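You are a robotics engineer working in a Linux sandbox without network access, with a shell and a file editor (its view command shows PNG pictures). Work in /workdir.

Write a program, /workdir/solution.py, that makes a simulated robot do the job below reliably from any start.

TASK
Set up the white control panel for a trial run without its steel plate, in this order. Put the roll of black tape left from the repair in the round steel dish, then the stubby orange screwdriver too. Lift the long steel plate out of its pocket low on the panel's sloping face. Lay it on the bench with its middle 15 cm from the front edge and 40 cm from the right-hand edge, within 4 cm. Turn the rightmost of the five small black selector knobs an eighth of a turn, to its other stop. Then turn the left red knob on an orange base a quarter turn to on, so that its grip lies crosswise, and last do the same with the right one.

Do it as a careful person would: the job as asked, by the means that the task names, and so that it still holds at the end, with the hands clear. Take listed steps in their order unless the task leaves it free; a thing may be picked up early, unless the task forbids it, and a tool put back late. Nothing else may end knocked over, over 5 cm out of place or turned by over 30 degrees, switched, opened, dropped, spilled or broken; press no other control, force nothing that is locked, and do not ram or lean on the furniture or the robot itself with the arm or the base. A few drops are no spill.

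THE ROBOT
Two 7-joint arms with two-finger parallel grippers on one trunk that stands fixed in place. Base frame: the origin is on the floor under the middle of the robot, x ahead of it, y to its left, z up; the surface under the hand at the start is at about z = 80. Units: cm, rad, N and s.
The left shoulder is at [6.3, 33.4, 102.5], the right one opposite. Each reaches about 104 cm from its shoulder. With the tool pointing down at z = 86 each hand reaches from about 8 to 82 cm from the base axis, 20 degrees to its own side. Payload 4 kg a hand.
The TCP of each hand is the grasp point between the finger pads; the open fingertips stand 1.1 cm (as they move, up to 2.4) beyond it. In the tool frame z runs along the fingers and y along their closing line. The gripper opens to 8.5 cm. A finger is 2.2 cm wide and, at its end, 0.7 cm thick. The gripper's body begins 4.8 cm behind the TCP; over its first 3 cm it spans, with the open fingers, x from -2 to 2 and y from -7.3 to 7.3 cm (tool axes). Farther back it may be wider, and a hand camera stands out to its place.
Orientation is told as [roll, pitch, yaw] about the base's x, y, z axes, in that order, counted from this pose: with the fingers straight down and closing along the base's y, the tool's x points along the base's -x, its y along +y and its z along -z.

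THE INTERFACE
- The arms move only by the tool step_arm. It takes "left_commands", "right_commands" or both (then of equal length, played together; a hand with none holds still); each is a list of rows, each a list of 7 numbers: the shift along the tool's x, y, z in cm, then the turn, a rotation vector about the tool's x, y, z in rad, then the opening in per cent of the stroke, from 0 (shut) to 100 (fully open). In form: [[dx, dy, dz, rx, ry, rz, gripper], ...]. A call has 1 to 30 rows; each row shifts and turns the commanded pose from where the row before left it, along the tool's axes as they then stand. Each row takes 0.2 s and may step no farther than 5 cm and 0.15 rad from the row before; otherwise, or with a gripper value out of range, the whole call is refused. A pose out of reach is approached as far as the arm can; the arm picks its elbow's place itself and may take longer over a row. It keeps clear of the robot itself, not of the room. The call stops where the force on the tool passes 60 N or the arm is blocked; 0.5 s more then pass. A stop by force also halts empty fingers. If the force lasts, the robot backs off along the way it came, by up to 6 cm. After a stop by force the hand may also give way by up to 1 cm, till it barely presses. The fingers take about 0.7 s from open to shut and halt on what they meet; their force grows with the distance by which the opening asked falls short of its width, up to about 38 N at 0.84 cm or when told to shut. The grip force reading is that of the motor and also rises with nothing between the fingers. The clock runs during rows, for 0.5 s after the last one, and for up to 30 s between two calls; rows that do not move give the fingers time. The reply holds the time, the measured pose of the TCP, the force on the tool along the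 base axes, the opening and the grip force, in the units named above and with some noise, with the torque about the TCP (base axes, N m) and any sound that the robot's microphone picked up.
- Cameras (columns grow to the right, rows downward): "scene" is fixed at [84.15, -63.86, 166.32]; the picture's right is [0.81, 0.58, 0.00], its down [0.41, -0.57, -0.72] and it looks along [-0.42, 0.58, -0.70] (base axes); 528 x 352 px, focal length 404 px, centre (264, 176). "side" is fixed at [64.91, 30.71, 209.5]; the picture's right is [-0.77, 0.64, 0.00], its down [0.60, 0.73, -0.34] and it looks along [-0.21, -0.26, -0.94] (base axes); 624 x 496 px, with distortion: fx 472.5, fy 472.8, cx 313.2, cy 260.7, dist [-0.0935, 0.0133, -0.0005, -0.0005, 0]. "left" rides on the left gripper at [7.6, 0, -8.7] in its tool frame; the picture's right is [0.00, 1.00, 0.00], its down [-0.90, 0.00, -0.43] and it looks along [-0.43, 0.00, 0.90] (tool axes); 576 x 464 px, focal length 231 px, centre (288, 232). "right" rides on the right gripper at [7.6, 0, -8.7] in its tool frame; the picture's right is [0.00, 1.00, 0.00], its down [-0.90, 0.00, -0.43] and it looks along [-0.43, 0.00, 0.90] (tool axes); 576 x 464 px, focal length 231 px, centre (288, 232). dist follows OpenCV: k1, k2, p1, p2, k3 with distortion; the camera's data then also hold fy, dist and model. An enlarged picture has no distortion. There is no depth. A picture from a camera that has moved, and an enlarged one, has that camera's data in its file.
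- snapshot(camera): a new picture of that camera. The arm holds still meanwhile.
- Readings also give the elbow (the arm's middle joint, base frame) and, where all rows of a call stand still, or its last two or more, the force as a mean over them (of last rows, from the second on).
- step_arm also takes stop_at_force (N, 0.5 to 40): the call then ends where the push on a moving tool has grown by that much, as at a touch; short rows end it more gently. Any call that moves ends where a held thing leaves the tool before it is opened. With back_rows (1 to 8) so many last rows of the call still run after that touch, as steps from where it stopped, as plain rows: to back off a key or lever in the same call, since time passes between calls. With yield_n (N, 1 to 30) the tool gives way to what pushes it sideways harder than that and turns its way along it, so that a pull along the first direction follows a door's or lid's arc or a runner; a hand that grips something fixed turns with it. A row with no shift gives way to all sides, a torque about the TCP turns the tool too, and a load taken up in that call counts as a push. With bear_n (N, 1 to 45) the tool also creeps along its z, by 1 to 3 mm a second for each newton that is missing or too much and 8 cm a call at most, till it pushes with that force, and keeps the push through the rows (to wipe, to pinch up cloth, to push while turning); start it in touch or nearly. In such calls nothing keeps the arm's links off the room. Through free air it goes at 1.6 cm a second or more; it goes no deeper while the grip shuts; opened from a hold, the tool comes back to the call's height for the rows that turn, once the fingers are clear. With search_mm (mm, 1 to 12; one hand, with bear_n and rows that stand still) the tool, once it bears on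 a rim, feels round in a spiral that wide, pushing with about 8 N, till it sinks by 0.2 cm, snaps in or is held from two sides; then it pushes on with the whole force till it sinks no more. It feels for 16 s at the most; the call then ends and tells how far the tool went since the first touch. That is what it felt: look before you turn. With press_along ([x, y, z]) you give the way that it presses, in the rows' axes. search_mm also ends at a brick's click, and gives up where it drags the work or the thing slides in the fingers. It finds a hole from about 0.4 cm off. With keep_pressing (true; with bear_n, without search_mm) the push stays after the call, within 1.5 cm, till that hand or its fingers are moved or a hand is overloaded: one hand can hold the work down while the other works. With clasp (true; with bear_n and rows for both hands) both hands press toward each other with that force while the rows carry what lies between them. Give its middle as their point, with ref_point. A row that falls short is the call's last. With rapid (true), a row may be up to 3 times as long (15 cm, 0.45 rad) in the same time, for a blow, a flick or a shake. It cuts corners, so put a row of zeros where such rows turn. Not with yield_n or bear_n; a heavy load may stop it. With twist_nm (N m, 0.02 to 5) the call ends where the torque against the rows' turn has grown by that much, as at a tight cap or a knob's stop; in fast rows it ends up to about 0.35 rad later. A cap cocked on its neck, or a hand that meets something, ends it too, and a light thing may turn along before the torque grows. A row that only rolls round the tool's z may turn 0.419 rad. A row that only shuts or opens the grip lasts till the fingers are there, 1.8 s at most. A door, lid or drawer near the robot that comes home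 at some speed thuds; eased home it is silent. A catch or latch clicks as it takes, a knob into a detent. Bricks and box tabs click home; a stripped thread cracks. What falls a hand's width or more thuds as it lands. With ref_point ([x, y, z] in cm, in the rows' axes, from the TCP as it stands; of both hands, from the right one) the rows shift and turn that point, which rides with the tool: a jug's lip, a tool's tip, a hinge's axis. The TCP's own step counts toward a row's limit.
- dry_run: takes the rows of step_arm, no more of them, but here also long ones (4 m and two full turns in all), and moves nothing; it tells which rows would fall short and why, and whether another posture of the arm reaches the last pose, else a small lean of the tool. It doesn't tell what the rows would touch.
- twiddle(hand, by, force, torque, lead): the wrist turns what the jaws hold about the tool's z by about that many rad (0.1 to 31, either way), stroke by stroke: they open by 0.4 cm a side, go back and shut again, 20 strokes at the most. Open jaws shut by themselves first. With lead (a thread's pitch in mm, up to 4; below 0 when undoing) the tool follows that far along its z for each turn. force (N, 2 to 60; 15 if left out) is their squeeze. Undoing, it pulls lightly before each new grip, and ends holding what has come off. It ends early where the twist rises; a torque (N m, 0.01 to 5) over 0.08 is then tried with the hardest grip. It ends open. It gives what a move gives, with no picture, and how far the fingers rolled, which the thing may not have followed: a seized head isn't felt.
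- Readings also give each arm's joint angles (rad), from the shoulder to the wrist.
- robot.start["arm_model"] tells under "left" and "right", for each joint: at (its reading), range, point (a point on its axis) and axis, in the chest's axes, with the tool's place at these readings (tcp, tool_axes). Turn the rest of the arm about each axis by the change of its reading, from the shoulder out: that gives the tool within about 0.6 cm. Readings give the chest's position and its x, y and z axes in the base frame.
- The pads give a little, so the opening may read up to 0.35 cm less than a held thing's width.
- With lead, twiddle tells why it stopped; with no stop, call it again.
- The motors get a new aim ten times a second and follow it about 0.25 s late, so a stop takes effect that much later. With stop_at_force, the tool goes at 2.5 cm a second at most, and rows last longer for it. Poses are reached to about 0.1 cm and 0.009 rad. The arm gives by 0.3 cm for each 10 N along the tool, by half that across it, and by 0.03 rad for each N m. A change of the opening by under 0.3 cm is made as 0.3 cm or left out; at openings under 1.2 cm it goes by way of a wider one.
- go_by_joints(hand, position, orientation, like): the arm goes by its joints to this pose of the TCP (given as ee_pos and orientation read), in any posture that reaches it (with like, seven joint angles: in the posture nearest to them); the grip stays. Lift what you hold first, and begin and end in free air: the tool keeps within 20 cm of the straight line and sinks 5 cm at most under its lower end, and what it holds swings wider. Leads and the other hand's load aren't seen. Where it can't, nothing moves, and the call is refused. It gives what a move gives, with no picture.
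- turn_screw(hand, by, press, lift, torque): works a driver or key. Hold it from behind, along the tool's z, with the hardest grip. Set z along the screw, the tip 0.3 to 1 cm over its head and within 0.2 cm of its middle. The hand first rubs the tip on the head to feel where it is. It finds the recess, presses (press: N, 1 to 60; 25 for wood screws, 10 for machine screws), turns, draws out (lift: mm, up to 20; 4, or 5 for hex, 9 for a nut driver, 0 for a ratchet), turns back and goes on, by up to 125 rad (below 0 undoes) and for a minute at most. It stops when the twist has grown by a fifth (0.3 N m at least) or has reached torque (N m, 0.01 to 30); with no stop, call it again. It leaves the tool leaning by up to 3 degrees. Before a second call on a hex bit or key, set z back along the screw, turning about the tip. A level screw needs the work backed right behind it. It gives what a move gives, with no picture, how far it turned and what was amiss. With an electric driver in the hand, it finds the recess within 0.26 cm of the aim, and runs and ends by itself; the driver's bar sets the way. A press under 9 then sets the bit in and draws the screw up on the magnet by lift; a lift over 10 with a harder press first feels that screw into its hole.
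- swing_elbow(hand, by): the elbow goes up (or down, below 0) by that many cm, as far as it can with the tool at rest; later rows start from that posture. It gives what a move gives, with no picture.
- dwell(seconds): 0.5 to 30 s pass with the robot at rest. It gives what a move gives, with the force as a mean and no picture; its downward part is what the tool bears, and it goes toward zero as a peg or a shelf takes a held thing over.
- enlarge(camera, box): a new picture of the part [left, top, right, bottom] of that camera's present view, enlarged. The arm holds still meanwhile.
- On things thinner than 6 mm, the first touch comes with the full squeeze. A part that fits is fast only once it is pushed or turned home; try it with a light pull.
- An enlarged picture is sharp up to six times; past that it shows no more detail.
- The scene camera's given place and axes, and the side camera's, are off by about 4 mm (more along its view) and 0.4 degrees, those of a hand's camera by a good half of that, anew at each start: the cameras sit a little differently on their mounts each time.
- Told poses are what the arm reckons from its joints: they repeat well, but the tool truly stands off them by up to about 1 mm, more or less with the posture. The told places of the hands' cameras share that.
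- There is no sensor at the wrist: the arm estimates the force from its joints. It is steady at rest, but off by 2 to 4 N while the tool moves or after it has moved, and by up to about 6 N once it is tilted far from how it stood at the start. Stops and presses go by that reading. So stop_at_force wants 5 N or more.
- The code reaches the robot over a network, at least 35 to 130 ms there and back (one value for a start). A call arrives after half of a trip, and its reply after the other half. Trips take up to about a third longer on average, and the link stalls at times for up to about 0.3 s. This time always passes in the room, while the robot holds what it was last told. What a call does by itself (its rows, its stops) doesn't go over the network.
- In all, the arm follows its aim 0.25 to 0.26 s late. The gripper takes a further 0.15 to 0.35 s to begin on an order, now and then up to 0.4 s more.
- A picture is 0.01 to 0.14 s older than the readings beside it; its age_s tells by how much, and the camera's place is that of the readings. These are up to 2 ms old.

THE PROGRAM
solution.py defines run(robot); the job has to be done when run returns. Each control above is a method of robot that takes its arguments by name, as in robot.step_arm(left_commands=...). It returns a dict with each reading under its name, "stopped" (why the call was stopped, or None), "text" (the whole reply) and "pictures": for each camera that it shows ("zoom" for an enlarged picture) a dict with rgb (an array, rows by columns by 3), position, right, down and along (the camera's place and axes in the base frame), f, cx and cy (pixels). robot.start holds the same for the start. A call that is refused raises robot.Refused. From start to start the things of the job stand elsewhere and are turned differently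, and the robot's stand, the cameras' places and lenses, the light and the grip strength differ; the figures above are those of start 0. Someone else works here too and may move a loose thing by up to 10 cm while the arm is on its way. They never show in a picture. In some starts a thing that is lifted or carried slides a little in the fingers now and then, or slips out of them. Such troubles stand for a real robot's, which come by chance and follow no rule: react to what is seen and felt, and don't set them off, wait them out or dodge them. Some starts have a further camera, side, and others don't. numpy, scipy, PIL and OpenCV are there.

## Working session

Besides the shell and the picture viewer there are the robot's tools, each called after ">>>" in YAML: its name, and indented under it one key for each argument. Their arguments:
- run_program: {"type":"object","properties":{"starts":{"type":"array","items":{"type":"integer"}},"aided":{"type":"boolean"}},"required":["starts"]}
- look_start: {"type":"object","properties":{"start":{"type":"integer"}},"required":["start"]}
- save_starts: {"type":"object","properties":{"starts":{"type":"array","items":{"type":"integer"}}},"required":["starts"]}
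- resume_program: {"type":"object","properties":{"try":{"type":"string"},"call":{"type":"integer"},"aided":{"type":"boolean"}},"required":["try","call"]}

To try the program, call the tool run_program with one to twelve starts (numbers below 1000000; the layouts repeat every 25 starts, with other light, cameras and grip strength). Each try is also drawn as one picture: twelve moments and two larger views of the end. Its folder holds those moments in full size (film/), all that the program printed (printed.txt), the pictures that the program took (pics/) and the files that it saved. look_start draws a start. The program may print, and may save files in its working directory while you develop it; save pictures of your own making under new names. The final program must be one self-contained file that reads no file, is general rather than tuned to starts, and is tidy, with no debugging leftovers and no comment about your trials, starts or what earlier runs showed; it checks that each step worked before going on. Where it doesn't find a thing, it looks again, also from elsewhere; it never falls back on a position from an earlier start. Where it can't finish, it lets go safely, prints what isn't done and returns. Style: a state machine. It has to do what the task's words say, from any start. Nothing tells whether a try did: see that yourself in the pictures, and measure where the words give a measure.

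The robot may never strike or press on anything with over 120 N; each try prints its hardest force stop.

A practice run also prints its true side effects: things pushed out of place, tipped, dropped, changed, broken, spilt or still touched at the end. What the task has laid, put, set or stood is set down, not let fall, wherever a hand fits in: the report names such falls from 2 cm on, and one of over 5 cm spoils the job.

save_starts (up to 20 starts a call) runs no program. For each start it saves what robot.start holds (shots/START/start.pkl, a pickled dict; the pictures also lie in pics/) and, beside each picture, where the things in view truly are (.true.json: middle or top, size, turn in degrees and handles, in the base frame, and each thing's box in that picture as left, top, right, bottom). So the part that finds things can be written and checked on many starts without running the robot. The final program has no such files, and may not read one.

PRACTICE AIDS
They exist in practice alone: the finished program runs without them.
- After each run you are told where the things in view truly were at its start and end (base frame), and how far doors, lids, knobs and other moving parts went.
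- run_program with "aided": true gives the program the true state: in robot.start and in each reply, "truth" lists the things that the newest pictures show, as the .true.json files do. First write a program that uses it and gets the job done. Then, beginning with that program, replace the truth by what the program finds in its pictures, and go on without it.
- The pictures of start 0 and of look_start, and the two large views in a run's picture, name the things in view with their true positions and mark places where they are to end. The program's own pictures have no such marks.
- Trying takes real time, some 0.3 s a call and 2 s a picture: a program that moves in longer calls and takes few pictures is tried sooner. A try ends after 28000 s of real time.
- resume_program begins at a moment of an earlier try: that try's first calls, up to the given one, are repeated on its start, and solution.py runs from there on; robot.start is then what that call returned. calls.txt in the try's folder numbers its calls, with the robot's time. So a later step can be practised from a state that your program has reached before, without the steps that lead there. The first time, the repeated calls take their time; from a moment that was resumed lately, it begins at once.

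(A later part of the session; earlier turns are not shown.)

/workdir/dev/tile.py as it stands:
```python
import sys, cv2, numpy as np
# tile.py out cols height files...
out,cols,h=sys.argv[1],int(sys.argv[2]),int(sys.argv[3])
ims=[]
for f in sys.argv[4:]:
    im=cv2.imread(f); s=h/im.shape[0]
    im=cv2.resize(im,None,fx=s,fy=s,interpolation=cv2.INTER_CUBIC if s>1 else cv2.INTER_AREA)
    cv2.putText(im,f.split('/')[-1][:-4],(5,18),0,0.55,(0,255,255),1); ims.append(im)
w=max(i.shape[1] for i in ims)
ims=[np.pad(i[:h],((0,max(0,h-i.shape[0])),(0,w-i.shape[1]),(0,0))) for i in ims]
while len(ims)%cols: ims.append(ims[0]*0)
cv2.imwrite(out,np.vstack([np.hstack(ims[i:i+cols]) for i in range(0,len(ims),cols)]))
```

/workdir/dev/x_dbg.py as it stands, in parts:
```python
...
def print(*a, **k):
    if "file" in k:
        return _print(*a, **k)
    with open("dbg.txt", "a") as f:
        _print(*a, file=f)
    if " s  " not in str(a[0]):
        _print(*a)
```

```bash
cd /workdir; cat dev/p_head.py dev/p_arm.py dev/p_job.py
```

```text
"""Set up the control panel for a trial run without its steel plate.

A state machine: survey the bench, put the tape and the screwdriver in the dish,
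lay the plate on the bench, turn the selector and the two isolators, check it all.
Everything is found with the hand cameras. Lengths are in cm, angles in rad.
"""
import itertools
from collections import Counter, namedtuple

import cv2
import numpy as np
from scipy.optimize import least_squares, minimize
from scipy.spatial.transform import Rotation

X, Y, Z = np.eye(3)
BENCH_Z = 80.0

# Sizes of the things on the bench.
TAPE_RADIUS, TAPE_HEIGHT = 3.1, 1.9
TAPE_CORE = (1.65, 2.05)
DISH_RADIUS, DISH_HEIGHT = 7.35, 4.2
DISH_FLOOR_RADIUS, DISH_FLOOR_HEIGHT = 6.2, 1.4
# The screwdriver is measured from its grip point towards the butt of its handle.
DRIVER_AXIS_HEIGHT, DRIVER_TIP = 1.68, -7.3
DRIVER_PROFILE = np.array([[-3.1, 1.1], [-2.75, 1.35], [-1.95, 1.25], [-1.0, 1.58], [0.2, 1.69],
                           [1.25, 1.72], [1.8, 1.35], [2.2, 0.0]])
DRIVER_RUBBER = (-1.92, 1.25)
PLATE_LENGTH, PLATE_WIDTH, PLATE_THICKNESS = 18.0, 3.8, 1.1

# The panel, as (up, left) on its face from midway between the two red knobs, and heights over the face.
PANEL_SLOPE = np.radians(44)
LEFT_ISOLATOR, RIGHT_ISOLATOR = (0.0, 4.15), (0.0, -4.15)
SELECTORS = [(7.5, -4.75 + 6.7 * i) for i in range(5)]
POCKET = (-9.88, 3.35)
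CUP_RADIUS, CUP_HEIGHT, BAR_HEIGHT, SELECTOR_HEIGHT, PLATE_PROUD = 2.8, 3.35, 3.75, 2.85, 1.85
POINTER = (0.05, 1.1)

# Where the plate is to lie: from the front edge and from the right-hand edge.
PLATE_GOAL, PLATE_TOLERANCE = (15.0, 40.0), 4.0

# The hand.
STROKE = 8.5
TOOL_DOWN = np.diag([-1.0, 1.0, -1.0])


# -------------------------------------------------------------------- arms

class Setback(Exception):
    """A step did not go as it should."""


class OutOfReach(Setback):
    """The arm cannot get somewhere from its present posture."""


def finger_reach(gap):
    """How far the fingertips stand beyond the TCP at this opening."""
    return np.sqrt(5.7 ** 2 - ((gap - 1.25) / 2) ** 2) - 3.3


def hand_points(gap):
    """The corners of the fingers and of their links, in the tool frame."""
    outline = [(1.1, 0.0, 0.0), (1.1, 0.7, 0.0), (0.8, 1.35, 0.4), (0.0, 1.35, 0.4), (1.1, 1.4, 2.4),
               (1.9, 1.6, 3.8), (1.4, 3.3, 4.2)]
    return np.array([(sx * half, sy * (gap / 2 + out), finger_reach(gap) - back)
                     for half, out, back in outline for sx in (-1, 1) for sy in (-1, 1)])


def swing_and_twist(start, end):
    """Split a change of orientation into a swing of the tool's z and a twist about it."""
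    change = start.T @ end
    swing = unit(np.cross(Z, change[:, 2])) * np.arccos(np.clip(change[2, 2], -1, 1))
    return swing, Rotation.from_matrix(turn(swing, -1) @ change).as_rotvec()[2]


class Arm:
    """One arm. It keeps track of the commanded pose, from which every row goes on."""

    def __init__(self, robot, side, readings):
        self.robot, self.side, self.readings = robot, side, readings
        model = robot.start["arm_model"][side]
        chest, chest_axes = np.array(readings["chest position"]), np.array(readings["chest axes"]).T
        joints = np.array([model["point"][1], model["point"][3], model["point"][5], model["tcp"]])
        self.shoulder = chest + chest_axes @ joints[0]
        self.upper, self.fore, self.hand = np.linalg.norm(np.diff(joints, axis=0), axis=1)
        self.elbow_limit, self.wrist_limit = model["range"][3][1] - 0.09, model["range"][5][1] - 0.12
        self.outward = 1 if side == "left" else -1
        self.aim = self.pose
        self.opening = min(self.gap, STROKE)
        self.mount = np.zeros(6)

    @property
    def pose(self):
        return (np.array(self.readings[self.side + "_ee_pos"], float),
                Rotation.from_euler("xyz", self.readings[self.side + "_orientation"]).as_matrix() @ TOOL_DOWN)

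    @property
    def gap(self):
        return self.readings[self.side + "_finger_gap"]

    def view(self, zoom=False):
        if zoom:
            rows, columns = self.robot.start["pictures"][self.side]["rgb"].shape[:2]
            box = [round(v) for v in (0.25 * columns, 0.15 * rows, 0.75 * columns, 0.65 * rows)]
            picture = self.robot.enlarge(camera=self.side, box=box)["pictures"]["zoom"]
        else:
            picture = self.robot.snapshot(camera=self.side)["pictures"][self.side]
        return View(picture, self.gap, self.opening > 0, self.mount)

    # -- planning

    def lean(self, position):
        """The least tilt of the tool, away from the shoulder or towards it, that brings a place in reach."""
        radius, height = apart(position, self.shoulder), position[2] - self.shoulder[2]
        for tilt in sorted(np.radians(np.arange(-40, 41)), key=abs):
            wrist = np.array([radius + self.hand * np.sin(tilt), height + self.hand * np.cos(tilt)])
            bend = np.arccos(np.clip((wrist @ wrist - self.upper ** 2 - self.fore ** 2)
                                     / (2 * self.upper * self.fore), -1, 1))
            forearm = bearing(wrist) - np.arctan2(self.upper * np.sin(bend), self.fore + self.upper * np.cos(bend))
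            if 0.4 < bend < self.elbow_limit and abs(forearm + np.pi / 2 + tilt) < self.wrist_limit:
                return tilt
        return np.radians(40)

    def lean_round(self, position, radius):
        """The tilt that brings everything within this radius of a place in reach."""
        outward = heading(bearing(position - self.shoulder))
        return max((self.lean(position + side * radius * outward) for side in (-1, 1)), key=abs)

    def upright(self, position, yaw, tilt=None):
        """A pose with the fingers down, leaning no more than it must."""
        hinge = np.cross(Z, heading(bearing(position - self.shoulder)))
        return position, turn(hinge, self.lean(position) if tilt is None else tilt) @ turn(Z, yaw) @ TOOL_DOWN

    def effort(self, pose):
        """How awkward a pose is to take up from the present one."""
        swing, twist = swing_and_twist(self.aim[1], pose[1])
        camera_inward = -pose[1][:, 0] @ heading(bearing(pose[0] - self.shoulder))
        tilt = np.arccos(np.clip(-pose[1][2, 2], -1, 1))
        return 0.2 * abs(twist) + 4 * tilt + 4 * max(camera_inward - 0.75, 0)

    def path(self, start, end, pace, spin, arc=False, long_way=False):
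        """Poses from start to end, along a line or in an arc round the shoulder."""
        swing, twist = swing_and_twist(start[1], end[1])
        if long_way:
            twist -= np.copysign(2 * np.pi, twist)
        angles = [bearing(p - self.shoulder) for p in (start[0], end[0])]
        radii = [apart(p, self.shoulder) for p in (start[0], end[0])]
        length = np.linalg.norm(end[0] - start[0]) * (1.25 if arc else 1)
        count = max(1, int(np.ceil(max(length / pace, np.hypot(np.linalg.norm(swing), twist) / spin))))
        poses = []
        for share in np.arange(1, count + 1) / count:
            position = start[0] + share * (end[0] - start[0])
            if arc:
                spoke = np.interp(share, (0, 1), radii) * heading(np.interp(share, (0, 1), angles))
                position[:2] = (self.shoulder + spoke)[:2]
            poses.append((position, start[1] @ turn(swing, share) @ turn(Z, share * twist)))
        return poses

    def rows(self, poses):
        return [[*map(float, axes.T @ (target - position)),
                 *map(float, Rotation.from_matrix(axes.T @ target_axes).as_rotvec()),
                 float(100 * self.opening / STROKE)]
                for (position, axes), (target, target_axes) in zip([self.aim] + poses, poses)]

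    def can_follow(self, poses, arc=True, long_way=False):
        """Whether the arm can go to the first pose and then straight through the others."""
        steps = self.path(self.aim, poses[0], 12, 0.6, arc, long_way)
        for start, end in zip(poses, poses[1:]):
            steps += self.path(start, end, 25, 0.9)
        try:
            reply = self.robot.dry_run(**{self.side + "_commands": self.rows(steps[:30])})
        except self.robot.Refused:
            return False
        return "fall short" not in reply["text"]

    # -- moving

    def play(self, poses, **options):
        """Go through the poses. Returns why the robot stopped on the way, or None."""
        while poses:
            batch, poses = poses[:30], poses[30:]
            reply = self.robot.step_arm(**{self.side + "_commands": self.rows(batch)}, **options)
            self.readings.update(reply)
            self.aim = self.pose if reply["stopped"] else batch[-1]
            if reply["stopped"]:
                return reply["stopped"]
        return None

    def move(self, pose, pace=3.5, spin=0.14, arc=False, long_way=False):
        """Go to a pose through free air, and make up for what is then missing."""
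        for _ in range(3):
            stopped = self.play(self.path(self.aim, pose, pace, spin, arc, long_way))
            if stopped:
                raise Setback(f"the {self.side} arm was {stopped}")
            position, axes = self.pose
            miss = np.linalg.norm(position - pose[0])
            skew = Rotation.from_matrix(axes.T @ pose[1]).magnitude()
            if miss < 0.3 and skew < 0.02:
                return
            self.aim, arc, long_way = self.pose, False, False
        if miss > 1.0 or skew > 0.08:
            raise Setback(f"the {self.side} arm fell short of its pose")

    def shift(self, offset, pace=1.5):
        self.move((self.aim[0] + offset, self.aim[1]), pace)

    def feel(self, pose, force=7, pace=0.25):
        """Creep to a pose. Returns whether something was touched on the way."""
        return bool(self.play(self.path(self.aim, pose, pace, 0.03), stop_at_force=force))

    def set_fingers(self, opening):
        self.opening = opening
        self.play([self.aim])

    def travel(self, routes, pace=3.5, spin=0.14, arc=True):
        """Go to the first pose of the first route that the arm can follow to its end. Returns its index."""
        for index, poses in enumerate(itertools.islice(routes, 10)):
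            for long_way in (False, True):
                if self.can_follow(poses, arc, long_way):
                    self.move(poses[0], pace, spin, arc, long_way)
                    return index
        raise OutOfReach(f"the {self.side} arm finds no way there")

    def rise(self, height, pace=2.0):
        """Go straight up, to this height over the bench at least."""
        position, axes = self.aim
        if position[2] < BENCH_Z + height - 0.1:
            top = at_height(position, height)
            self.move(self.upright(top, yaw_of(axes)), pace)

    def rest_pose(self, angle):
        """A pose well above the bench, this far round from straight ahead to the arm's own side."""
        position = at_height(self.shoulder + 36 * heading(self.outward * angle), 30)
        return position, self.outward * (angle + np.pi / 2)

    def park(self):
        position, yaw = self.rest_pose(1.05)
        if np.linalg.norm(self.aim[0] - position) > 1:
            self.rise(20)
            self.travel([self.upright(position, yaw + change)] for change in (0, np.pi / 2, -np.pi / 2, np.pi))

    def unwind(self):
        """Take up a plain, elbow-up posture in free air, with every joint far from its ends."""
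        self.rise(25)
        position, yaw = self.rest_pose(0)
        reply = self.robot.go_by_joints(hand=self.side, position=position.tolist(), orientation=[0, 0, yaw],
                                        like=[0, 0, 0, 1.7, 0, 1.4, np.pi / 2])
        self.readings.update(reply)
        self.aim = self.pose


# --------------------------------------------------------------------- job

# How a thing sits in the fingers: their gap, and points on its outline in the tool frame.
Grip = namedtuple("Grip", "width body")
# A kind of knob: the height of its bar's top, how deep, how wide and from what opening it is gripped, and its turn.
Knob = namedtuple("Knob", "finder top depth width opening sweep")
SELECTOR = Knob(find_selector, SELECTOR_HEIGHT, 1.1, 0.85, 2.2, np.pi / 4)
ISOLATOR = Knob(find_isolator, BAR_HEIGHT, 1.2, 1.5, 2.4, np.pi / 2)


class Loose:
    """A loose thing: how it is found and gripped, and where it was seen last."""

    def __init__(self, name, finder, width=0.0, opening=0.0, tip_height=0.0, body=None):
        self.name, self.finder = name, finder
        self.width, self.opening, self.tip_height, self.body = width, opening, tip_height, body
        self.seen = None

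    @property
    def grip_height(self):
        return self.tip_height + finger_reach(self.width)


def tape_body():
    """Points on the tape's lower rim, from the point under its middle."""
    return np.array([TAPE_RADIUS * heading(a) for a in np.radians(np.arange(0, 360, 20))])


def driver_body():
    """Points on the screwdriver's outline, from the point under its grip, its butt along x."""
    outline = np.vstack([DRIVER_PROFILE, [(along, 0.15) for along in np.linspace(DRIVER_TIP, -3.6, 7)]])
    flanks = [(along, side * radius, DRIVER_AXIS_HEIGHT) for along, radius in outline for side in (-1, 1)]
    return np.array(flanks + [(0.8, 0.0, 0.0)])


def wall_radius(points):
    """The dish's inner radius at the height of these points."""
    return np.interp(points[..., 2] - BENCH_Z, (DISH_FLOOR_HEIGHT, DISH_HEIGHT), (DISH_FLOOR_RADIUS, DISH_RADIUS - 0.3))


def room_inside(points, dish):
    """How far points are from the dish's wall, on its inside or above it."""
    return np.maximum(wall_radius(points) - spread(points, dish), 2.5 * (points[..., 2] - BENCH_Z - DISH_HEIGHT - 0.3))


def room_outside(points, centre, radius, height):
    """How far points are from an upright cylinder."""
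    return np.maximum(spread(points, centre) - radius, points[..., 2] - centre[2] - height)


class Job:
    """The state machine. Each state does one step, checks it and returns the next state."""

    CARRY, HOVER, LOOK, OVERVIEW = 6.2, 11.0, 19.0, 32.0
    TRIES = 8

    def __init__(self, robot):
        self.robot = robot
        readings = dict(robot.start)
        self.left, self.right = Arm(robot, "left", readings), Arm(robot, "right", readings)
        self.arm = self.right
        self.tape = Loose("tape", find_tape, 2 * TAPE_RADIUS, STROKE, 0.55, tape_body())
        self.driver = Loose("screwdriver", find_driver, 3.3, 6.0, 0.6, driver_body())
        self.plate = Loose("plate", find_plate, PLATE_WIDTH, 6.2, 0.2)
        self.dish = Loose("dish", find_dish)
        self.bench = self.panel = self.view = self.held = self.grip = None
        # The parts of the job in their order, each with the state that it begins in and, after a setback, goes on from.
        self.parts = {
            "survey the bench": "survey",
            "put the tape in the dish": "find tape",
            "put the screwdriver in the dish": "find screwdriver",
            "measure the panel": "find panel",
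< truncated lines 324-532 >
...     return self.arm.effort(pose) + 40 * clutter + 3 * max(1.0 - room, 0) + 0.3 * max(camera_back - 38, 0)

        if thing is self.tape:
            return sorted(np.radians(np.arange(0, 360, 15)), key=cost)
        return sorted([thing.seen.yaw, thing.seen.yaw + np.pi], key=cost)

    def pick(self, thing):
        """Go down on a thing, looking again on the way in case it has moved, and lift it."""
        arm = self.arm
        arm.opening = thing.width + 1.2 if self.in_dish(thing) else thing.opening

        def route(yaw):
            place = thing.seen.place
            return [arm.upright(place + 2.5 * heading(yaw) + self.HOVER * Z, yaw),
                    arm.upright(place + (thing.grip_height + 4.2) * Z, yaw),
                    arm.upright(place + thing.grip_height * Z, yaw)]

        yaws, expected = self.grip_yaws(thing), thing.seen
        yaw = yaws[arm.travel(map(route, yaws))]
        if not self.spot(thing, arm.view()) or apart(thing.seen.place, expected.place) > 1.5:
            raise Setback(f"the {thing.name} is no longer where it was")
        if thing is not self.tape:
            yaw += wrap(thing.seen.yaw - yaw, np.pi)
        _, above, grip = route(yaw)
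        arm.move(above, 2.0)
        if arm.feel(grip, pace=0.4) and arm.pose[0][2] > grip[0][2] + 0.4:
            raise Setback(f"the fingers met something over the {thing.name}")
        self.close_on(thing, thing.width)
        arm.move(arm.upright(at_height(grip[0], thing.grip_height + self.CARRY), yaw), 1.0)
        self.check_hold()
        return self.resume()

    # -- the tape and the screwdriver

    def in_dish(self, thing):
        return apart(thing.seen.place, self.dish.seen.place) < DISH_FLOOR_RADIUS

    def on_rim(self, thing):
        tip = thing.seen.place + DRIVER_TIP * heading(thing.seen.yaw)
        return thing is self.driver and apart(tip, self.dish.seen.place) > DISH_RADIUS + 0.4

    def find(self, thing):
        """Look where the thing is; it has to be picked up unless it lies well inside the dish."""
        if not self.in_dish(thing):
            self.use(self.best_arm(thing.seen.place, self.dish.seen.place))
        self.view = self.search(thing)
        if self.in_dish(thing) and not (self.on_rim(thing) and self.visits[f"pick {thing.name}"] < 4):
            return self.finish_part()
        return f"pick {thing.name}"

    def stow_poses(self, thing):
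        """Poses that set the held thing on the dish's floor, the best first.

        The tape goes against the wall, which leaves room for the screwdriver and the fingers beside it.
        """
        arm, dish = self.arm, self.dish.seen.place
        points = np.vstack([self.grip.body, hand_points(thing.width + 0.7)])
        places = patch(at_height(dish, 0), X, Y, (-4.6, 4.6), (-4.6, 4.6), 0.2)
        places = places[spread(places, dish) < 4.7]
        tilt = arm.lean_round(at_height(dish, 3.7), 4.5)
        ranked = []
        for yaw in np.radians(np.arange(0, 360, 10)):
            axes = arm.upright(dish, yaw, tilt)[1]
            offsets = points @ axes.T
            positions = places + (DISH_FLOOR_HEIGHT - offsets[:len(self.grip.body), 2].min()) * Z
            world = positions[:, None] + offsets
            wall = room_inside(world, dish).min(axis=1)
            if thing is self.tape:
                aside = spread(world[:, :len(self.grip.body)].mean(axis=1), dish)
                hand = room_inside(world[:, len(self.grip.body):], dish).min(axis=1)
                merit = np.minimum(4 * (wall - 0.1), 0) + aside + 0.5 * np.minimum(hand, 0.8)
            else:
                tape = room_outside(world, self.tape.seen.place, TAPE_RADIUS, TAPE_HEIGHT + 1).min(axis=1)
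                merit = 3 * np.minimum(wall + 0.3, tape)
            best = np.argmax(merit)
            pose = (positions[best], axes)
            ranked.append((merit[best] - 0.3 * arm.effort(pose), pose, merit[best]))
        ranked.sort(key=lambda entry: -entry[0])
        DBG("merit", [round(e[2], 2) for e in ranked[:4]], "tilt", round(np.degrees(tilt)))
        return [entry[1] for entry in ranked]

    def stow(self, thing):
        """Carry the held thing to the dish, look at the dish once more and set the thing down in it."""
        arm = self.arm

        def route(pose):
            position, axes = pose
            over = position + (self.CARRY - DISH_FLOOR_HEIGHT) * Z
            lookout = np.append(self.dish.seen.place[:2], over[2]) - 5.5 * axes[:, 0] * (1, 1, 0)
            return [(lookout, axes), (over, axes), pose]

        for _ in range(4):
            poses, planned = self.stow_poses(thing), (self.dish.seen.place, self.tape.seen.place)
            pose = poses[arm.travel(map(route, poses), 2.5, 0.12)]
            self.check_hold()
            view = arm.view()
            if not self.spot(self.dish, view):
                view = self.search(self.dish)
            moved = self.dish.seen.place - planned[0]
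            if thing is self.driver:
                self.tape.seen.place = self.tape.seen.place + moved
                self.spot(self.tape, view, 3)
                if not self.in_dish(self.tape):
                    self.tape.seen.place = planned[1] + moved
                moved = (self.tape.seen.place - planned[1] + moved) / 2 * (1, 1, 0)
            if np.linalg.norm(moved) < 0.8:
                break
        else:
            raise Setback("the dish does not stay put")
        position, axes = pose = (pose[0] + moved, pose[1])
        arm.move(route(pose)[1], 2.0)
        self.check_hold()
        thing.seen = Sighting(at_height(position, DISH_FLOOR_HEIGHT))
        arm.feel((position - 0.5 * Z, axes), pace=0.35)
        DBG("set down at", round(arm.pose[0][2] - position[2], 2), arm.pose[0])
        self.check_hold()
        if arm.pose[0][2] > position[2] + 1.6:
            raise Setback(f"the {thing.name} does not get down into the dish")
        self.let_go()
        arm.move(route(pose)[1], 1.0)
        return self.resume()

    # -- the plate

    def locate_panel(self):
        """Find the panel from afar, then fit it, and the camera's seat, to three close views."""
        arm = self.right
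        self.use(arm)
        arm.rise(self.LOOK)
        arm.opening = STROKE
        level = Panel(np.zeros(3), self.bench.yaw)
        for left in (28, 48, 12):
            place = at_height(self.bench.point(27, left), 34)
            arm.travel([(place, level.tool(roll))] for roll in np.radians([180, 135, 225, 90]))
            panel = find_panel(arm.view(), self.bench.yaw)
            if panel:
                break
        else:
            raise Setback("the panel is not to be seen")
        marks, middle = [], panel.point((3.5, 1.0), 13.5)
        for roll in np.radians([270, 180, 90]):
            tool = panel.tool(roll)
            arm.travel([[(middle - 6.5 * tool[:, 0], tool)]])
            marks += panel_marks(arm.view(), panel)
        if len(marks) < 8:
            raise Setback("too few of the knobs can be made out")
        panel, mount, miss = fit_panel(panel, self.bench.yaw, marks)
        DBG("panel", len(marks), (panel.origin - self.bench.corner).round(2), round(panel.yaw, 4), mount.round(4), round(miss, 3))
        if miss > 0.15:
            raise Setback("the views of the panel do not agree")
        self.panel, arm.mount = panel, mount
        return self.finish_part()

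    def plate_at_goal(self):
        return apart(self.plate.seen.place, self.bench.point(*PLATE_GOAL)) < PLATE_TOLERANCE - 1

    def locate_plate(self):
        """Until it has been lifted, the plate is looked for in its pocket; after that, on the bench first."""
        if self.plate.seen is None:
            return "lift plate"
        try:
            self.view = self.search(self.plate)
        except Setback:
            self.plate.seen = None
            raise
        return self.finish_part() if self.plate_at_goal() else "pick plate"

    def lift_plate(self):
        """Pinch the plate where it stands out of its pocket and draw it out, square to the face."""
        arm, panel = self.right, self.panel
        self.use(arm)
        tool, opening = panel.tool(np.pi / 2), 3.4
        arm.opening = STROKE
        arm.rise(self.LOOK)
        arm.travel([[(panel.point(POCKET, 19) - 4 * tool[:, 0], tool), (panel.point(POCKET, 2), tool)]])
        seen = find_pocketed_plate(arm.view(), panel)
        LOG("pocket", seen)
        below = Sighting(at_height(panel.point(POCKET, 0) - 14 * self.bench.back, 0))
        if seen is None:
            self.plate.seen = below
            raise Setback("the plate is not in its pocket")
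        foot = seen.place - PLATE_PROUD * panel.out

        def over(tip_height):
            return foot + (tip_height + finger_reach(opening)) * panel.out, tool

        arm.opening = opening
        arm.move(over(3.5), 2.5)
        touched = arm.feel(over(-0.9))
        face = (arm.pose[0] - over(0)[0]) @ panel.out
        DBG("face at", round(face, 2))
        if not touched or face > 1.0:
            raise Setback("the fingers did not get down beside the plate")
        arm.play(arm.path(arm.aim, over(face + 0.3), 0.5, 0.03))
        self.close_on(self.plate, PLATE_THICKNESS)
        arm.play(arm.path(arm.aim, over(face + 3.0), 0.5, 0.03))
        self.check_hold()
        self.plate.seen = below
        arm.move(over(face + 8.2), 1.0)
        arm.move((arm.aim[0] - 9 * self.bench.back - 3 * Z, turn(panel.left, np.radians(25)) @ tool), 2.0, 0.1)
        self.check_hold()
        return self.resume()

    def plate_places(self):
        """Middles near the plate's goal, each with the direction of the plate's width, the best first."""
        goal = self.bench.point(*PLATE_GOAL)

        def cost(choice):
            middle, yaw = choice
            swept = patch(middle, heading(yaw), heading(yaw + np.pi / 2), (-2.5, 7), (-9, 9), 1)
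            room = spread(swept, self.dish.seen.place).min() - DISH_RADIUS
            return apart(middle, goal) + abs(yaw - self.bench.yaw) + 3 * max(2 - room, 0)

        middles = [goal] + [goal + 1.8 * heading(a) for a in np.radians(np.arange(0, 360, 45))]
        return sorted(itertools.product(middles, self.bench.yaw + np.radians(np.arange(-90, 91, 30))), key=cost)

    def lay_plate(self):
        arm, places = self.arm, self.plate_places()
        if self.grip.width == PLATE_THICKNESS:
            self.lower_plate_from_edge(places)
        else:
            def route(choice, flip):
                middle, yaw = choice
                return [arm.upright(at_height(middle, self.plate.grip_height + up), yaw + flip)
                        for up in (self.CARRY, -0.5)]

            routes = [route(choice, flip) for choice in places for flip in (np.pi / 2, -np.pi / 2)]
            over, down = routes[arm.travel(routes, 2.0, 0.1, arc=False)]
            self.check_hold()
            self.plate.seen = Sighting(at_height(down[0], 0))
            arm.feel(down, force=10, pace=0.35)
            self.let_go()
            arm.move(over, 1.5)
        return self.resume()

    def lower_plate_from_edge(self, places):
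        """Set the plate's edge on the bench, leaning well over, and let it down flat on the lower finger."""
        arm = self.arm

        def route(choice):
            middle, yaw = choice
            away = heading(yaw)
            tool = turn(np.cross(Z, away), np.radians(45)) @ turn(Z, yaw - np.pi / 2) @ TOOL_DOWN
            rest = at_height(middle + 1.2 * away, 3.75)
            return [(rest + 4.5 * Z, tool), (rest - 1.0 * Z, tool), (rest + 3.5 * away, tool)]

        middle, yaw = choice = places[arm.travel(map(route, places), 2.0, 0.1, arc=False)]
        self.check_hold()
        self.plate.seen = Sighting(middle)
        arm.feel(route(choice)[1], force=10, pace=0.3)
        DBG("plate down at", round(arm.pose[0][2] - BENCH_Z - 3.75, 2))
        for opening in (1.7, 2.4, 3.1):
            arm.set_fingers(opening)
        self.held = None
        arm.shift(3.5 * heading(yaw) + 0.35 * Z, 0.35)
        arm.rise(self.HOVER, 1.2)

    # -- the knobs

    def turn_knob(self, knob, spot):
        """Grip a knob by its bar, roll it clockwise to its stop and look whether it stays there."""
        arm, panel = self.right, self.panel
        self.use(arm)
        middle = panel.point(spot, knob.top)

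        def over(tip_height, angle):
            return middle + (tip_height + finger_reach(knob.opening)) * panel.out, panel.tool(np.pi + angle)

        def inspect(angle):
            position, tool = over(5, angle)
            arm.travel([[(position - 4 * tool[:, 0], tool), over(-knob.depth, angle), over(-knob.depth, knob.sweep)]])
            seen = knob.finder(arm.view(zoom=True), panel, spot)
            if seen is None:
                raise Setback("the knob is not to be seen")
            DBG("knob", (panel.axes.T @ (seen.place - middle)).round(2), round(np.degrees(seen.yaw), 1), round(seen.score, 2))
            return seen

        if (arm.aim[0] - panel.origin) @ panel.out > 20:
            arm.rise(self.LOOK)
            arm.travel([[over(11, 0)]])
        arm.opening = knob.opening
        seen = inspect(0)
        if abs(seen.yaw - knob.sweep) > 0.12:
            start = seen.yaw if abs(seen.yaw) > 0.12 else 0.0
            middle = seen.place + ((middle - seen.place) @ panel.out) * panel.out
            arm.move(over(1.0, start), 2.0)
            if arm.feel(over(-knob.depth, start)):
                raise Setback("the fingers met the knob's top")
            arm.set_fingers(0)
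            if abs(arm.gap - knob.width) > 0.5:
                raise Setback(f"the fingers are {arm.gap:.1f} cm apart, not on the knob")
            stop = over(-knob.depth, knob.sweep + 0.025)
            arm.play(arm.path(arm.aim, stop, 1, 0.08) + [stop])
            DBG("gap", arm.gap, arm.readings.get("heard"), arm.readings["right_ft_force"], arm.readings["right_torque"])
            arm.set_fingers(knob.opening)
            arm.move(over(2.0, knob.sweep), 0.8)
            if abs(inspect(knob.sweep).yaw - knob.sweep) > 0.12:
                raise Setback("the knob is not at its stop")
        return self.finish_part()

    def review(self):
        """Look over the plate and the dish once more, and end with both hands well clear."""
        arm = self.right
        if (arm.aim[0] - self.panel.origin) @ self.panel.out < 20:
            arm.shift(10 * self.panel.out, 3.0)
        self.search(self.plate)
        view = self.search(self.dish)
        for thing in (self.tape, self.driver):
            if not (self.spot(thing, view) and self.in_dish(thing)):
                self.search(thing)
            if not self.in_dish(thing):
                self.done.discard(f"put the {thing.name} in the dish")
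        if not self.plate_at_goal():
            self.done.discard("lay the plate on the bench")
        return self.finish_part() if len(self.remaining) == 1 else self.resume()


def run(robot):
    Job(robot).run()
```

```bash
cd /workdir; sed -n 60,290p dev/p_job.py
```

```text
        self.robot = robot
        readings = dict(robot.start)
        self.left, self.right = Arm(robot, "left", readings), Arm(robot, "right", readings)
        self.arm = self.right
        self.tape = Loose("tape", find_tape, 2 * TAPE_RADIUS, STROKE, 0.55, tape_body())
        self.driver = Loose("screwdriver", find_driver, 3.3, 6.0, 0.6, driver_body())
        self.plate = Loose("plate", find_plate, PLATE_WIDTH, 6.2, 0.2)
        self.dish = Loose("dish", find_dish)
        self.bench = self.panel = self.view = self.held = self.grip = None
        # The parts of the job in their order, each with the state that it begins in and, after a setback, goes on from.
        self.parts = {
            "survey the bench": "survey",
            "put the tape in the dish": "find tape",
            "put the screwdriver in the dish": "find screwdriver",
            "measure the panel": "find panel",
            "lay the plate on the bench": "find plate",
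            "turn the rightmost selector": "turn selector",
            "turn the left red knob on": "turn left knob",
            "turn the right red knob on": "turn right knob",
            "check that it all holds": "review",
        }
        self.done, self.visits = set(), Counter()
        self.states = {
            "survey": self.survey,
            "find tape": lambda: self.find(self.tape),
            "pick tape": lambda: self.pick(self.tape),
            "put tape": lambda: self.stow(self.tape),
            "find screwdriver": lambda: self.find(self.driver),
            "pick screwdriver": lambda: self.pick(self.driver),
            "put screwdriver": lambda: self.stow(self.driver),
            "find panel": self.locate_panel,
            "find plate": self.locate_plate,
            "lift plate": self.lift_plate,
            "pick plate": lambda: self.pick(self.plate),
            "put plate": self.lay_plate,
            "turn selector": lambda: self.turn_knob(SELECTOR, SELECTORS[0]),
            "turn left knob": lambda: self.turn_knob(ISOLATOR, LEFT_ISOLATOR),
            "turn right knob": lambda: self.turn_knob(ISOLATOR, RIGHT_ISOLATOR),
            "review": self.review,
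        }

    @property
    def remaining(self):
        return [part for part in self.parts if part not in self.done]

    def resume(self):
        """The state to go on in: put down what is held, or else take up the first part that is not done."""
        if self.held:
            return f"put {self.held.name}"
        return self.parts[self.remaining[0]] if self.remaining else "done"

    def finish_part(self):
        self.done.add(self.remaining[0])
        return self.resume()

    def run(self):
        state = self.resume()
        while state != "done":
            self.visits[state] += 1
            if self.visits[state] > self.TRIES:
                self.give_up()
                return
            print(f"{self.arm.readings['time']:6.1f} s  {state}")
            try:
                state = self.states[state]()
            except (Setback, self.robot.Refused) as trouble:
                print(f"          setback: {trouble}")
                self.recover(isinstance(trouble, OutOfReach))
                state = self.resume()
        print("The job is done.")

    def recover(self, unwind=False):
        """Back out into free air, with empty fingers opened a little first."""
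        arm = self.arm
        try:
            if not self.holding():
                self.held = None
                arm.set_fingers(min(arm.gap + 1.0, STROKE))
            arm.aim = arm.pose
            arm.feel((arm.aim[0] - 5 * arm.aim[1][:, 2], arm.aim[1]), force=20, pace=0.5)
            if unwind:
                arm.unwind()
        except (Setback, self.robot.Refused) as trouble:
            print(f"          while backing out: {trouble}")

    def give_up(self):
        """Set down whatever is held, draw back and tell what is left."""
        arm = self.arm
        try:
            if self.holding():
                place = self.bench.point(*PLATE_GOAL)
                arm.move((at_height(place, max(arm.aim[0][2] - BENCH_Z, self.HOVER)), arm.aim[1]), 2.0)
                arm.feel((at_height(place, 1), arm.aim[1]), pace=0.4)
                self.let_go()
            self.recover()
        except (Setback, self.robot.Refused) as trouble:
            print(f"          while letting go: {trouble}")
        print("Not done: " + "; ".join(self.remaining) + ".")

    # -- looking

    def use(self, arm):
        """Work with this arm, the other one out of the way."""
        (self.left if arm is self.right else self.right).park()
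        self.arm = arm

    def best_arm(self, *places):
        """The arm that gets down to these places with the least tilt."""
        def strain(arm):
            return sum(abs(arm.lean_round(at_height(place, 3), 4)) for place in places)
        return min(self.right, self.left, key=lambda arm: strain(arm) + 0.08 * (arm is not self.arm))

    def look_down(self, point, height, slant=0.0, afresh=False):
        """Take a picture of a point of the bench from above, or this far to one side; afresh, with the hand turned."""
        arm = self.arm
        arm.rise(self.HOVER)
        if not self.held:
            arm.opening = STROKE
        poses = []
        for yaw in np.radians(np.arange(0, 360, 30)):
            aside = slant * heading(yaw + np.pi / 2)
            place = min(point + aside, point - aside, key=lambda place: abs(apart(place, arm.shoulder) - 42))
            if not afresh or np.cos(yaw - yaw_of(arm.aim[1])) < 0.3:
                poses.append(arm.upright(at_height(place + 4.5 * heading(yaw), height), yaw))
        arm.travel([pose] for pose in sorted(poses, key=arm.effort))
        return arm.view()

    def spot(self, thing, view, reach=14):
        """Look for a thing in a picture: round where it was seen last, and in the dish if that is near."""
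        near, seen = at_height(thing.seen.place, 0), None
        if thing in (self.tape, self.driver) and self.dish.seen and apart(near, self.dish.seen.place) < 25:
            if self.spot(self.dish, view):
                floor = at_height(self.dish.seen.place, DISH_FLOOR_HEIGHT)
                seen = thing.finder(view, self.bench, floor, 4)
                seen = seen if seen and apart(seen.place, floor) < DISH_FLOOR_RADIUS else None
        seen = seen or thing.finder(view, self.bench, near, reach)
        LOG(thing.name, seen)
        thing.seen = seen or thing.seen
        return seen is not None

    def search(self, thing):
        """Find a thing from close above: first where it was seen last, then all over the bench."""
        slant = 9.0 if thing is self.plate else 0.0  # from straight above, the plate mirrors the lamp
        if thing.seen:
            for afresh in (False, True):
                view = self.look_down(thing.seen.place, self.LOOK, slant, afresh)
                if self.spot(thing, view):
                    return view
        stations = [self.bench.point(back, left) for back, left in ((12, 18), (12, 46), (28, 18), (28, 46), (18, 72))]
        if thing.seen:
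            stations.sort(key=lambda station: apart(station, thing.seen.place))
        for station in stations:
            if not self.held:
                self.use(self.best_arm(station))
            seen = thing.finder(self.look_down(station, self.OVERVIEW), self.bench, station, 30)
            if seen:
                thing.seen = seen
                view = self.look_down(seen.place, self.LOOK, slant)
                if self.spot(thing, view, 5):
                    return view
        raise Setback(f"the {thing.name} is not to be seen")

    def survey(self):
        """Find the bench's corner, on which two views have to agree, and the things on the bench."""
        views, fixes = [], []
        for arm, place in ((self.right, None), (self.left, None), (self.right, (30, -24)),
                           (self.right, (38, -36)), (self.right, (32, -10)), (self.right, (26, -40))):
            if place:
                self.use(arm)
            views.append(self.look_down(np.array([*place, BENCH_Z]), self.OVERVIEW) if place else arm.view())
            fix = find_bench(views[-1])
            self.bench = next((other for other in fixes if fix and apart(fix.corner, other.corner) < 1.5), None)
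            if self.bench:
                break
            fixes += [fix] if fix else []
        else:
            raise Setback("the bench's corner is not to be seen")
        for thing in (self.dish, self.tape, self.driver):
            thing.seen = best_of(thing.finder(view, self.bench, self.bench.point(20, 42), 44) for view in views[:2])
            if thing.seen is None:
                self.search(thing)
        return self.finish_part()

    # -- gripping

    def holding(self):
        return self.held is not None and self.arm.gap > 0.6 * self.grip.width

    def check_hold(self):
        if not self.holding():
            raise Setback(f"the {self.held.name} has slipped out of the fingers")

    def close_on(self, thing, width):
        """Shut the fingers, check what they hold and note how it sits in them."""
        arm = self.arm
        arm.set_fingers(0)
        if abs(arm.gap - width) > 0.3 + 0.06 * width:
            raise Setback(f"the fingers are {arm.gap:.1f} cm apart, not on the {thing.name}")
        position, axes = arm.pose
        body = None
        if thing.body is not None:
            yaw = yaw_of(axes) + (np.pi if np.cos(thing.seen.yaw - yaw_of(axes)) < 0 else 0)
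            offset = axes.T @ (thing.seen.place - position) * (1, 0, 1)
            body = offset + thing.body @ turn(Z, yaw).T @ axes
        self.held, self.grip = thing, Grip(width, body)

    def let_go(self):
        self.arm.set_fingers(min(self.arm.gap + 0.8, STROKE))
        self.held = None

    def grip_yaws(self, thing):
        """The ways to turn the hand for a grip, the best first: clear of the lead, the dish and the rest."""
        view, opening, place = self.view, self.arm.opening, thing.seen.place + thing.grip_height * Z
        dark = ramp(-view.rgb.max(axis=2), -0.36, -0.26) * view.free

        def cost(yaw):
            pose = self.arm.upright(place, yaw)
            feet = np.vstack([patch(at_height(place, 0.6), heading(yaw), side * heading(yaw + np.pi / 2), (-1.8, 1.8),
                                    (opening / 2 - 0.2, opening / 2 + 2.2)) for side in (-1, 1)])
            clutter = np.mean(sample(dark, view.project(feet)) * self.bench.holds(feet, 0.7))
            hand = place + hand_points(opening) @ pose[1].T
            room = room_outside(hand, self.dish.seen.place, DISH_RADIUS, DISH_HEIGHT).min()
            camera_back = (place + 10 * pose[1][:, 0] - self.bench.corner) @ self.bench.back
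            return self.arm.effort(pose) + 40 * clutter + 3 * max(1.0 - room, 0) + 0.3 * max(camera_back - 38, 0)

        if thing is self.tape:
            return sorted(np.radians(np.arange(0, 360, 15)), key=cost)
        return sorted([thing.seen.yaw, thing.seen.yaw + np.pi], key=cost)

    def pick(self, thing):
        """Go down on a thing, looking again on the way in case it has moved, and lift it."""
```

View /workdir/runs/011_start15/film.png

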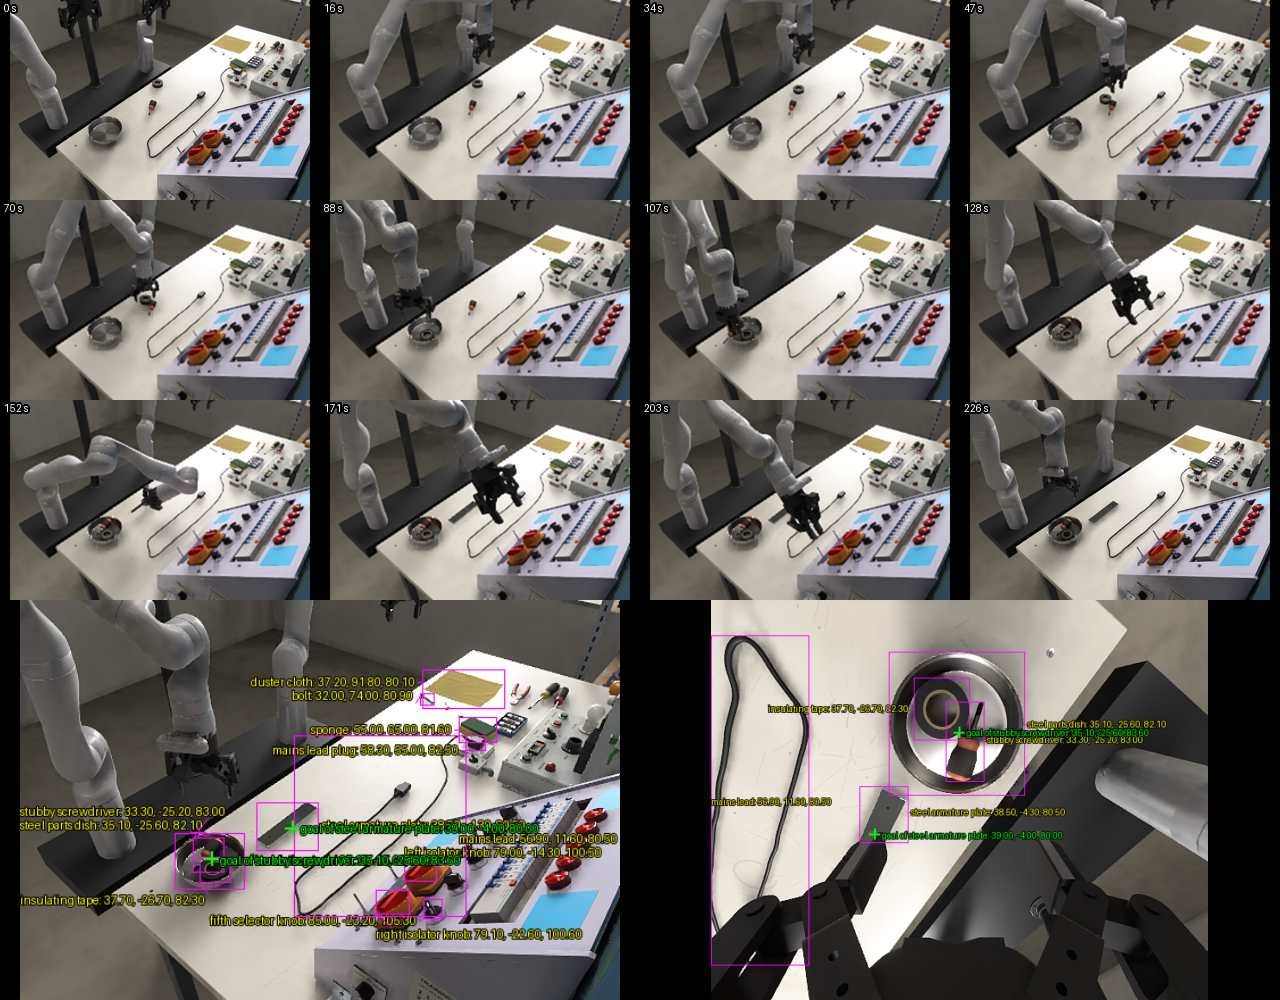

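```bash
cd /workdir; ls runs/011_start15 runs/011_start15/pics | head -80; head -60 runs/011_start15/calls.txt | cut -c1-260
```

```text
runs/011_start15:
calls.txt
dbg.txt
film
film.png
pics
printed.txt
solution.py

runs/011_start15/pics:
000_left.json
000_left.png
000_right.json
000_right.png
000_scene.json
000_scene.png
000_side.json
000_side.png
001_right.json
001_right.png
002_left.json
002_left.png
009_right.json
009_right.png
013_right.json
013_right.png
027_right.json
027_right.png
030_right.json
030_right.png
048_right.json
048_right.png
051_right.json
051_right.png
060_right.json
060_right.png
070_right.json
070_right.png
073_right.json
073_right.png
077_right.json
077_right.png
086_right.json
086_right.png
095_right.json
095_right.png
099_right.json
099_right.png
102_right.json
102_right.png
106_right.json
106_right.png
109_right.json
109_right.png
112_right.json
112_right.png
134_right.json
134_right.png
140_zoom.json
140_zoom.png
150_zoom.json
150_zoom.png
153_zoom.json
153_zoom.png
163_zoom.json
163_zoom.png
167_zoom.json
167_zoom.png
178_zoom.json
178_zoom.png
182_right.json
182_right.png
186_right.json
186_right.png
1 0.1 s snapshot
2 0.6 s snapshot
3 6.1 s dry_run
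4 11.0 s step_arm
5 11.1 s dry_run
6 15.2 s step_arm
7 15.3 s snapshot
8 16.2 s dry_run
9 17.3 s step_arm
10 17.4 s snapshot
11 19.6 s step_arm
12 22.3 s step_arm
13 24.0 s step_arm
14 25.9 s step_arm
15 26.4 s dry_run
16 28.0 s step_arm
17 29.4 s step_arm
18 32.1 s step_arm
19 32.2 s dry_run
20 34.0 s step_arm
21 34.1 s snapshot
22 35.2 s dry_run
23 36.5 s step_arm
24 36.6 s snapshot
25 38.7 s step_arm
26 41.4 s step_arm
27 43.3 s step_arm
28 45.2 s step_arm
29 45.7 s dry_run
30 47.0 s step_arm
31 49.8 s step_arm
32 50.3 s dry_run
33 54.6 s step_arm
34 55.8 s step_arm
35 58.5 s step_arm
36 58.6 s dry_run
37 62.1 s step_arm
38 62.2 s snapshot
39 63.2 s dry_run
40 64.8 s step_arm
41 64.8 s snapshot
42 66.9 s step_arm
43 69.7 s step_arm
44 71.5 s step_arm
45 73.4 s step_arm
46 74.0 s dry_run
47 77.9 s step_arm
48 78.0 s snapshot
49 79.0 s step_arm
50 82.9 s step_arm
51 84.4 s step_arm
52 85.9 s step_arm
53 86.9 s step_arm
54 86.9 s dry_run
55 88.3 s step_arm
56 88.3 s snapshot
57 88.8 s dry_run
58 91.6 s step_arm
59 91.7 s snapshot
60 92.3 s dry_run
```

```bash
cd /workdir; ls runs/011_start15/film; python dev/tile.py /tmp/a.png 3 400 runs/011_start15/pics/0{09,13,27,30,48,51}_right.png; grep -h -E "setback|left the tool" runs/01[01]_*/dbg.txt | sort | uniq -c; cat runs/011_start15/printed.txt | head -30
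```

```text
00_0s.png
01_16s.png
02_34s.png
03_47s.png
04_70s.png
05_88s.png
06_107s.png
07_128s.png
08_152s.png
09_171s.png
10_203s.png
11_226s.png
      1           setback: the fingers are 0.0 cm apart, not on the screwdriver
      3           setback: the fingers are 0.0 cm apart, not on the tape
      1           setback: the left arm was stopped in row 7 (left hand): the held thing left the tool; the commanded pose is now the measured one
      1           setback: the right arm fell short of its pose
      1           setback: the right arm finds no way there
      1           setback: the right arm was stopped in row 10 (right hand): the held thing left the tool; the commanded pose is now the measured one
      1           setback: the right arm was stopped in row 4 (right hand): the held thing left the tool; the commanded pose is now the measured one
      1           setback: the right arm was stopped in row 5 (right hand): the held thing left the tool; the commanded pose is now the measured one
      1           setback: the tape has slipped out of the fingers
          setback: the right arm was stopped in row 5 (right hand): the held thing left the tool; the commanded pose is now the measured one
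          setback: the right arm was stopped in row 4 (right hand): the held thing left the tool; the commanded pose is now the measured one
          setback: the tape has slipped out of the fingers
The job is done.
```

View /tmp/a.png

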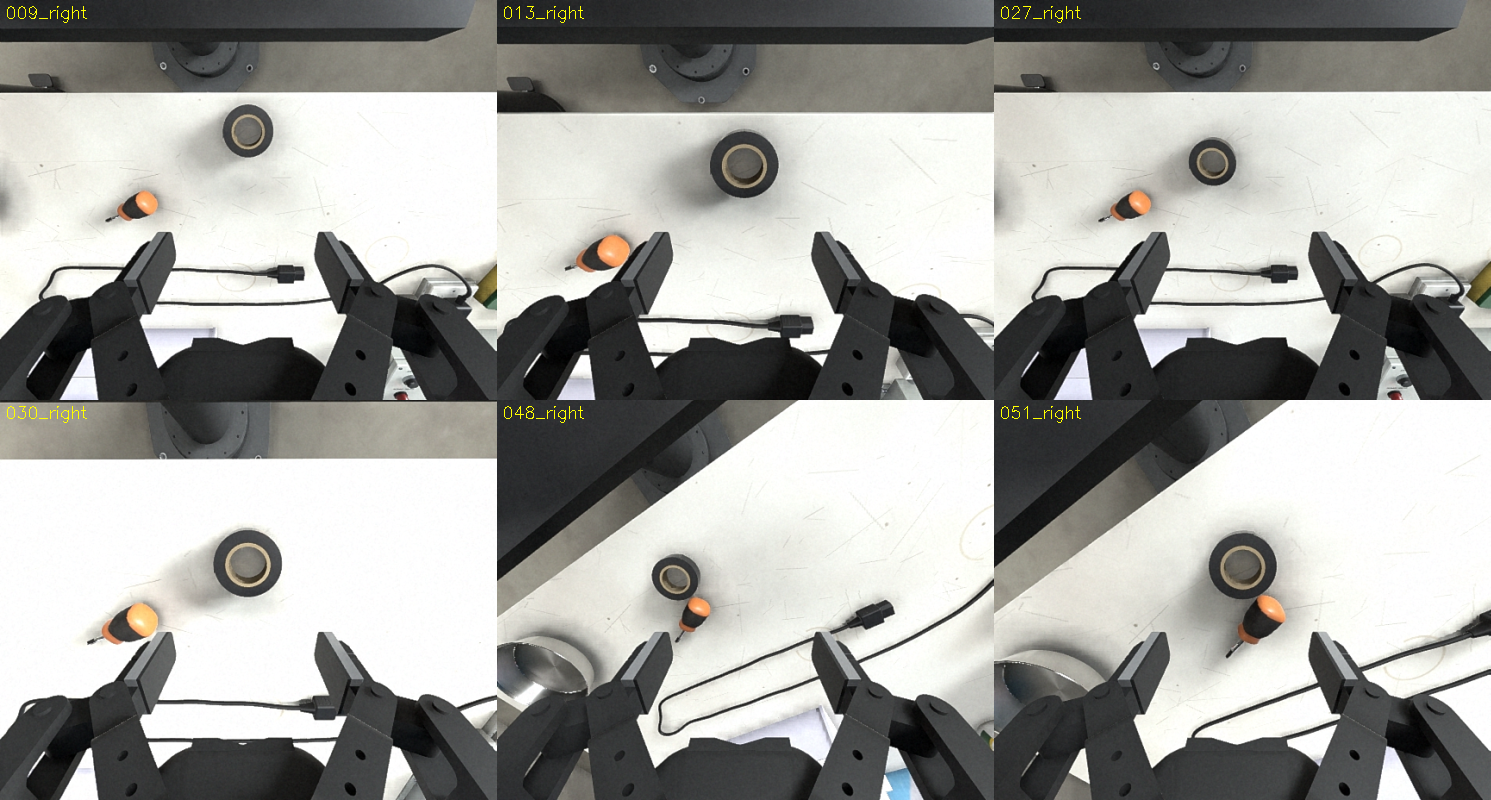

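```bash
cd /workdir; python - <<'E'
from PIL import Image
ims=[Image.open(f'runs/011_start15/film/{n}.png') for n in ('02_34s','03_47s','04_70s')]
print(ims[0].size)
w,h=ims[0].size
out=Image.new('RGB',(1500,600))
for i,im in enumerate(ims):
    out.paste(im.crop((int(w*.3),int(h*.15),int(w*.68),int(h*.85))).resize((500,600),Image.LANCZOS),(500*i,0))
out.save('/tmp/a.png')
E
cat dev/x_dbg.py; cat dev/build.sh
```

```text
(640, 400)


def DBG(*a):
    with open("dbg.txt", "a") as f:
        print("      .", *a, file=f)


def LOG(name, seen):
    DBG("~", name, None if seen is None else (seen.place.round(2).tolist(), round(float(seen.score), 2), round(float(np.degrees(seen.yaw)))))


_print = print


def print(*a, **k):
    if "file" in k:
        return _print(*a, **k)
    with open("dbg.txt", "a") as f:
        _print(*a, file=f)
    if " s  " not in str(a[0]):
        _print(*a)
cd /workdir/dev
if [ "$1" = final ]; then
  cat p_head.py p_vision.py p_arm.py p_job.py | grep -vE '^\s*(DBG|LOG)\(' > ../solution.py
else
  cat p_head.py p_vision.py p_arm.py p_job.py x_dbg.py $@ > ../solution.py
fi
python3 -m py_compile ../solution.py && wc -l ../solution.py
```

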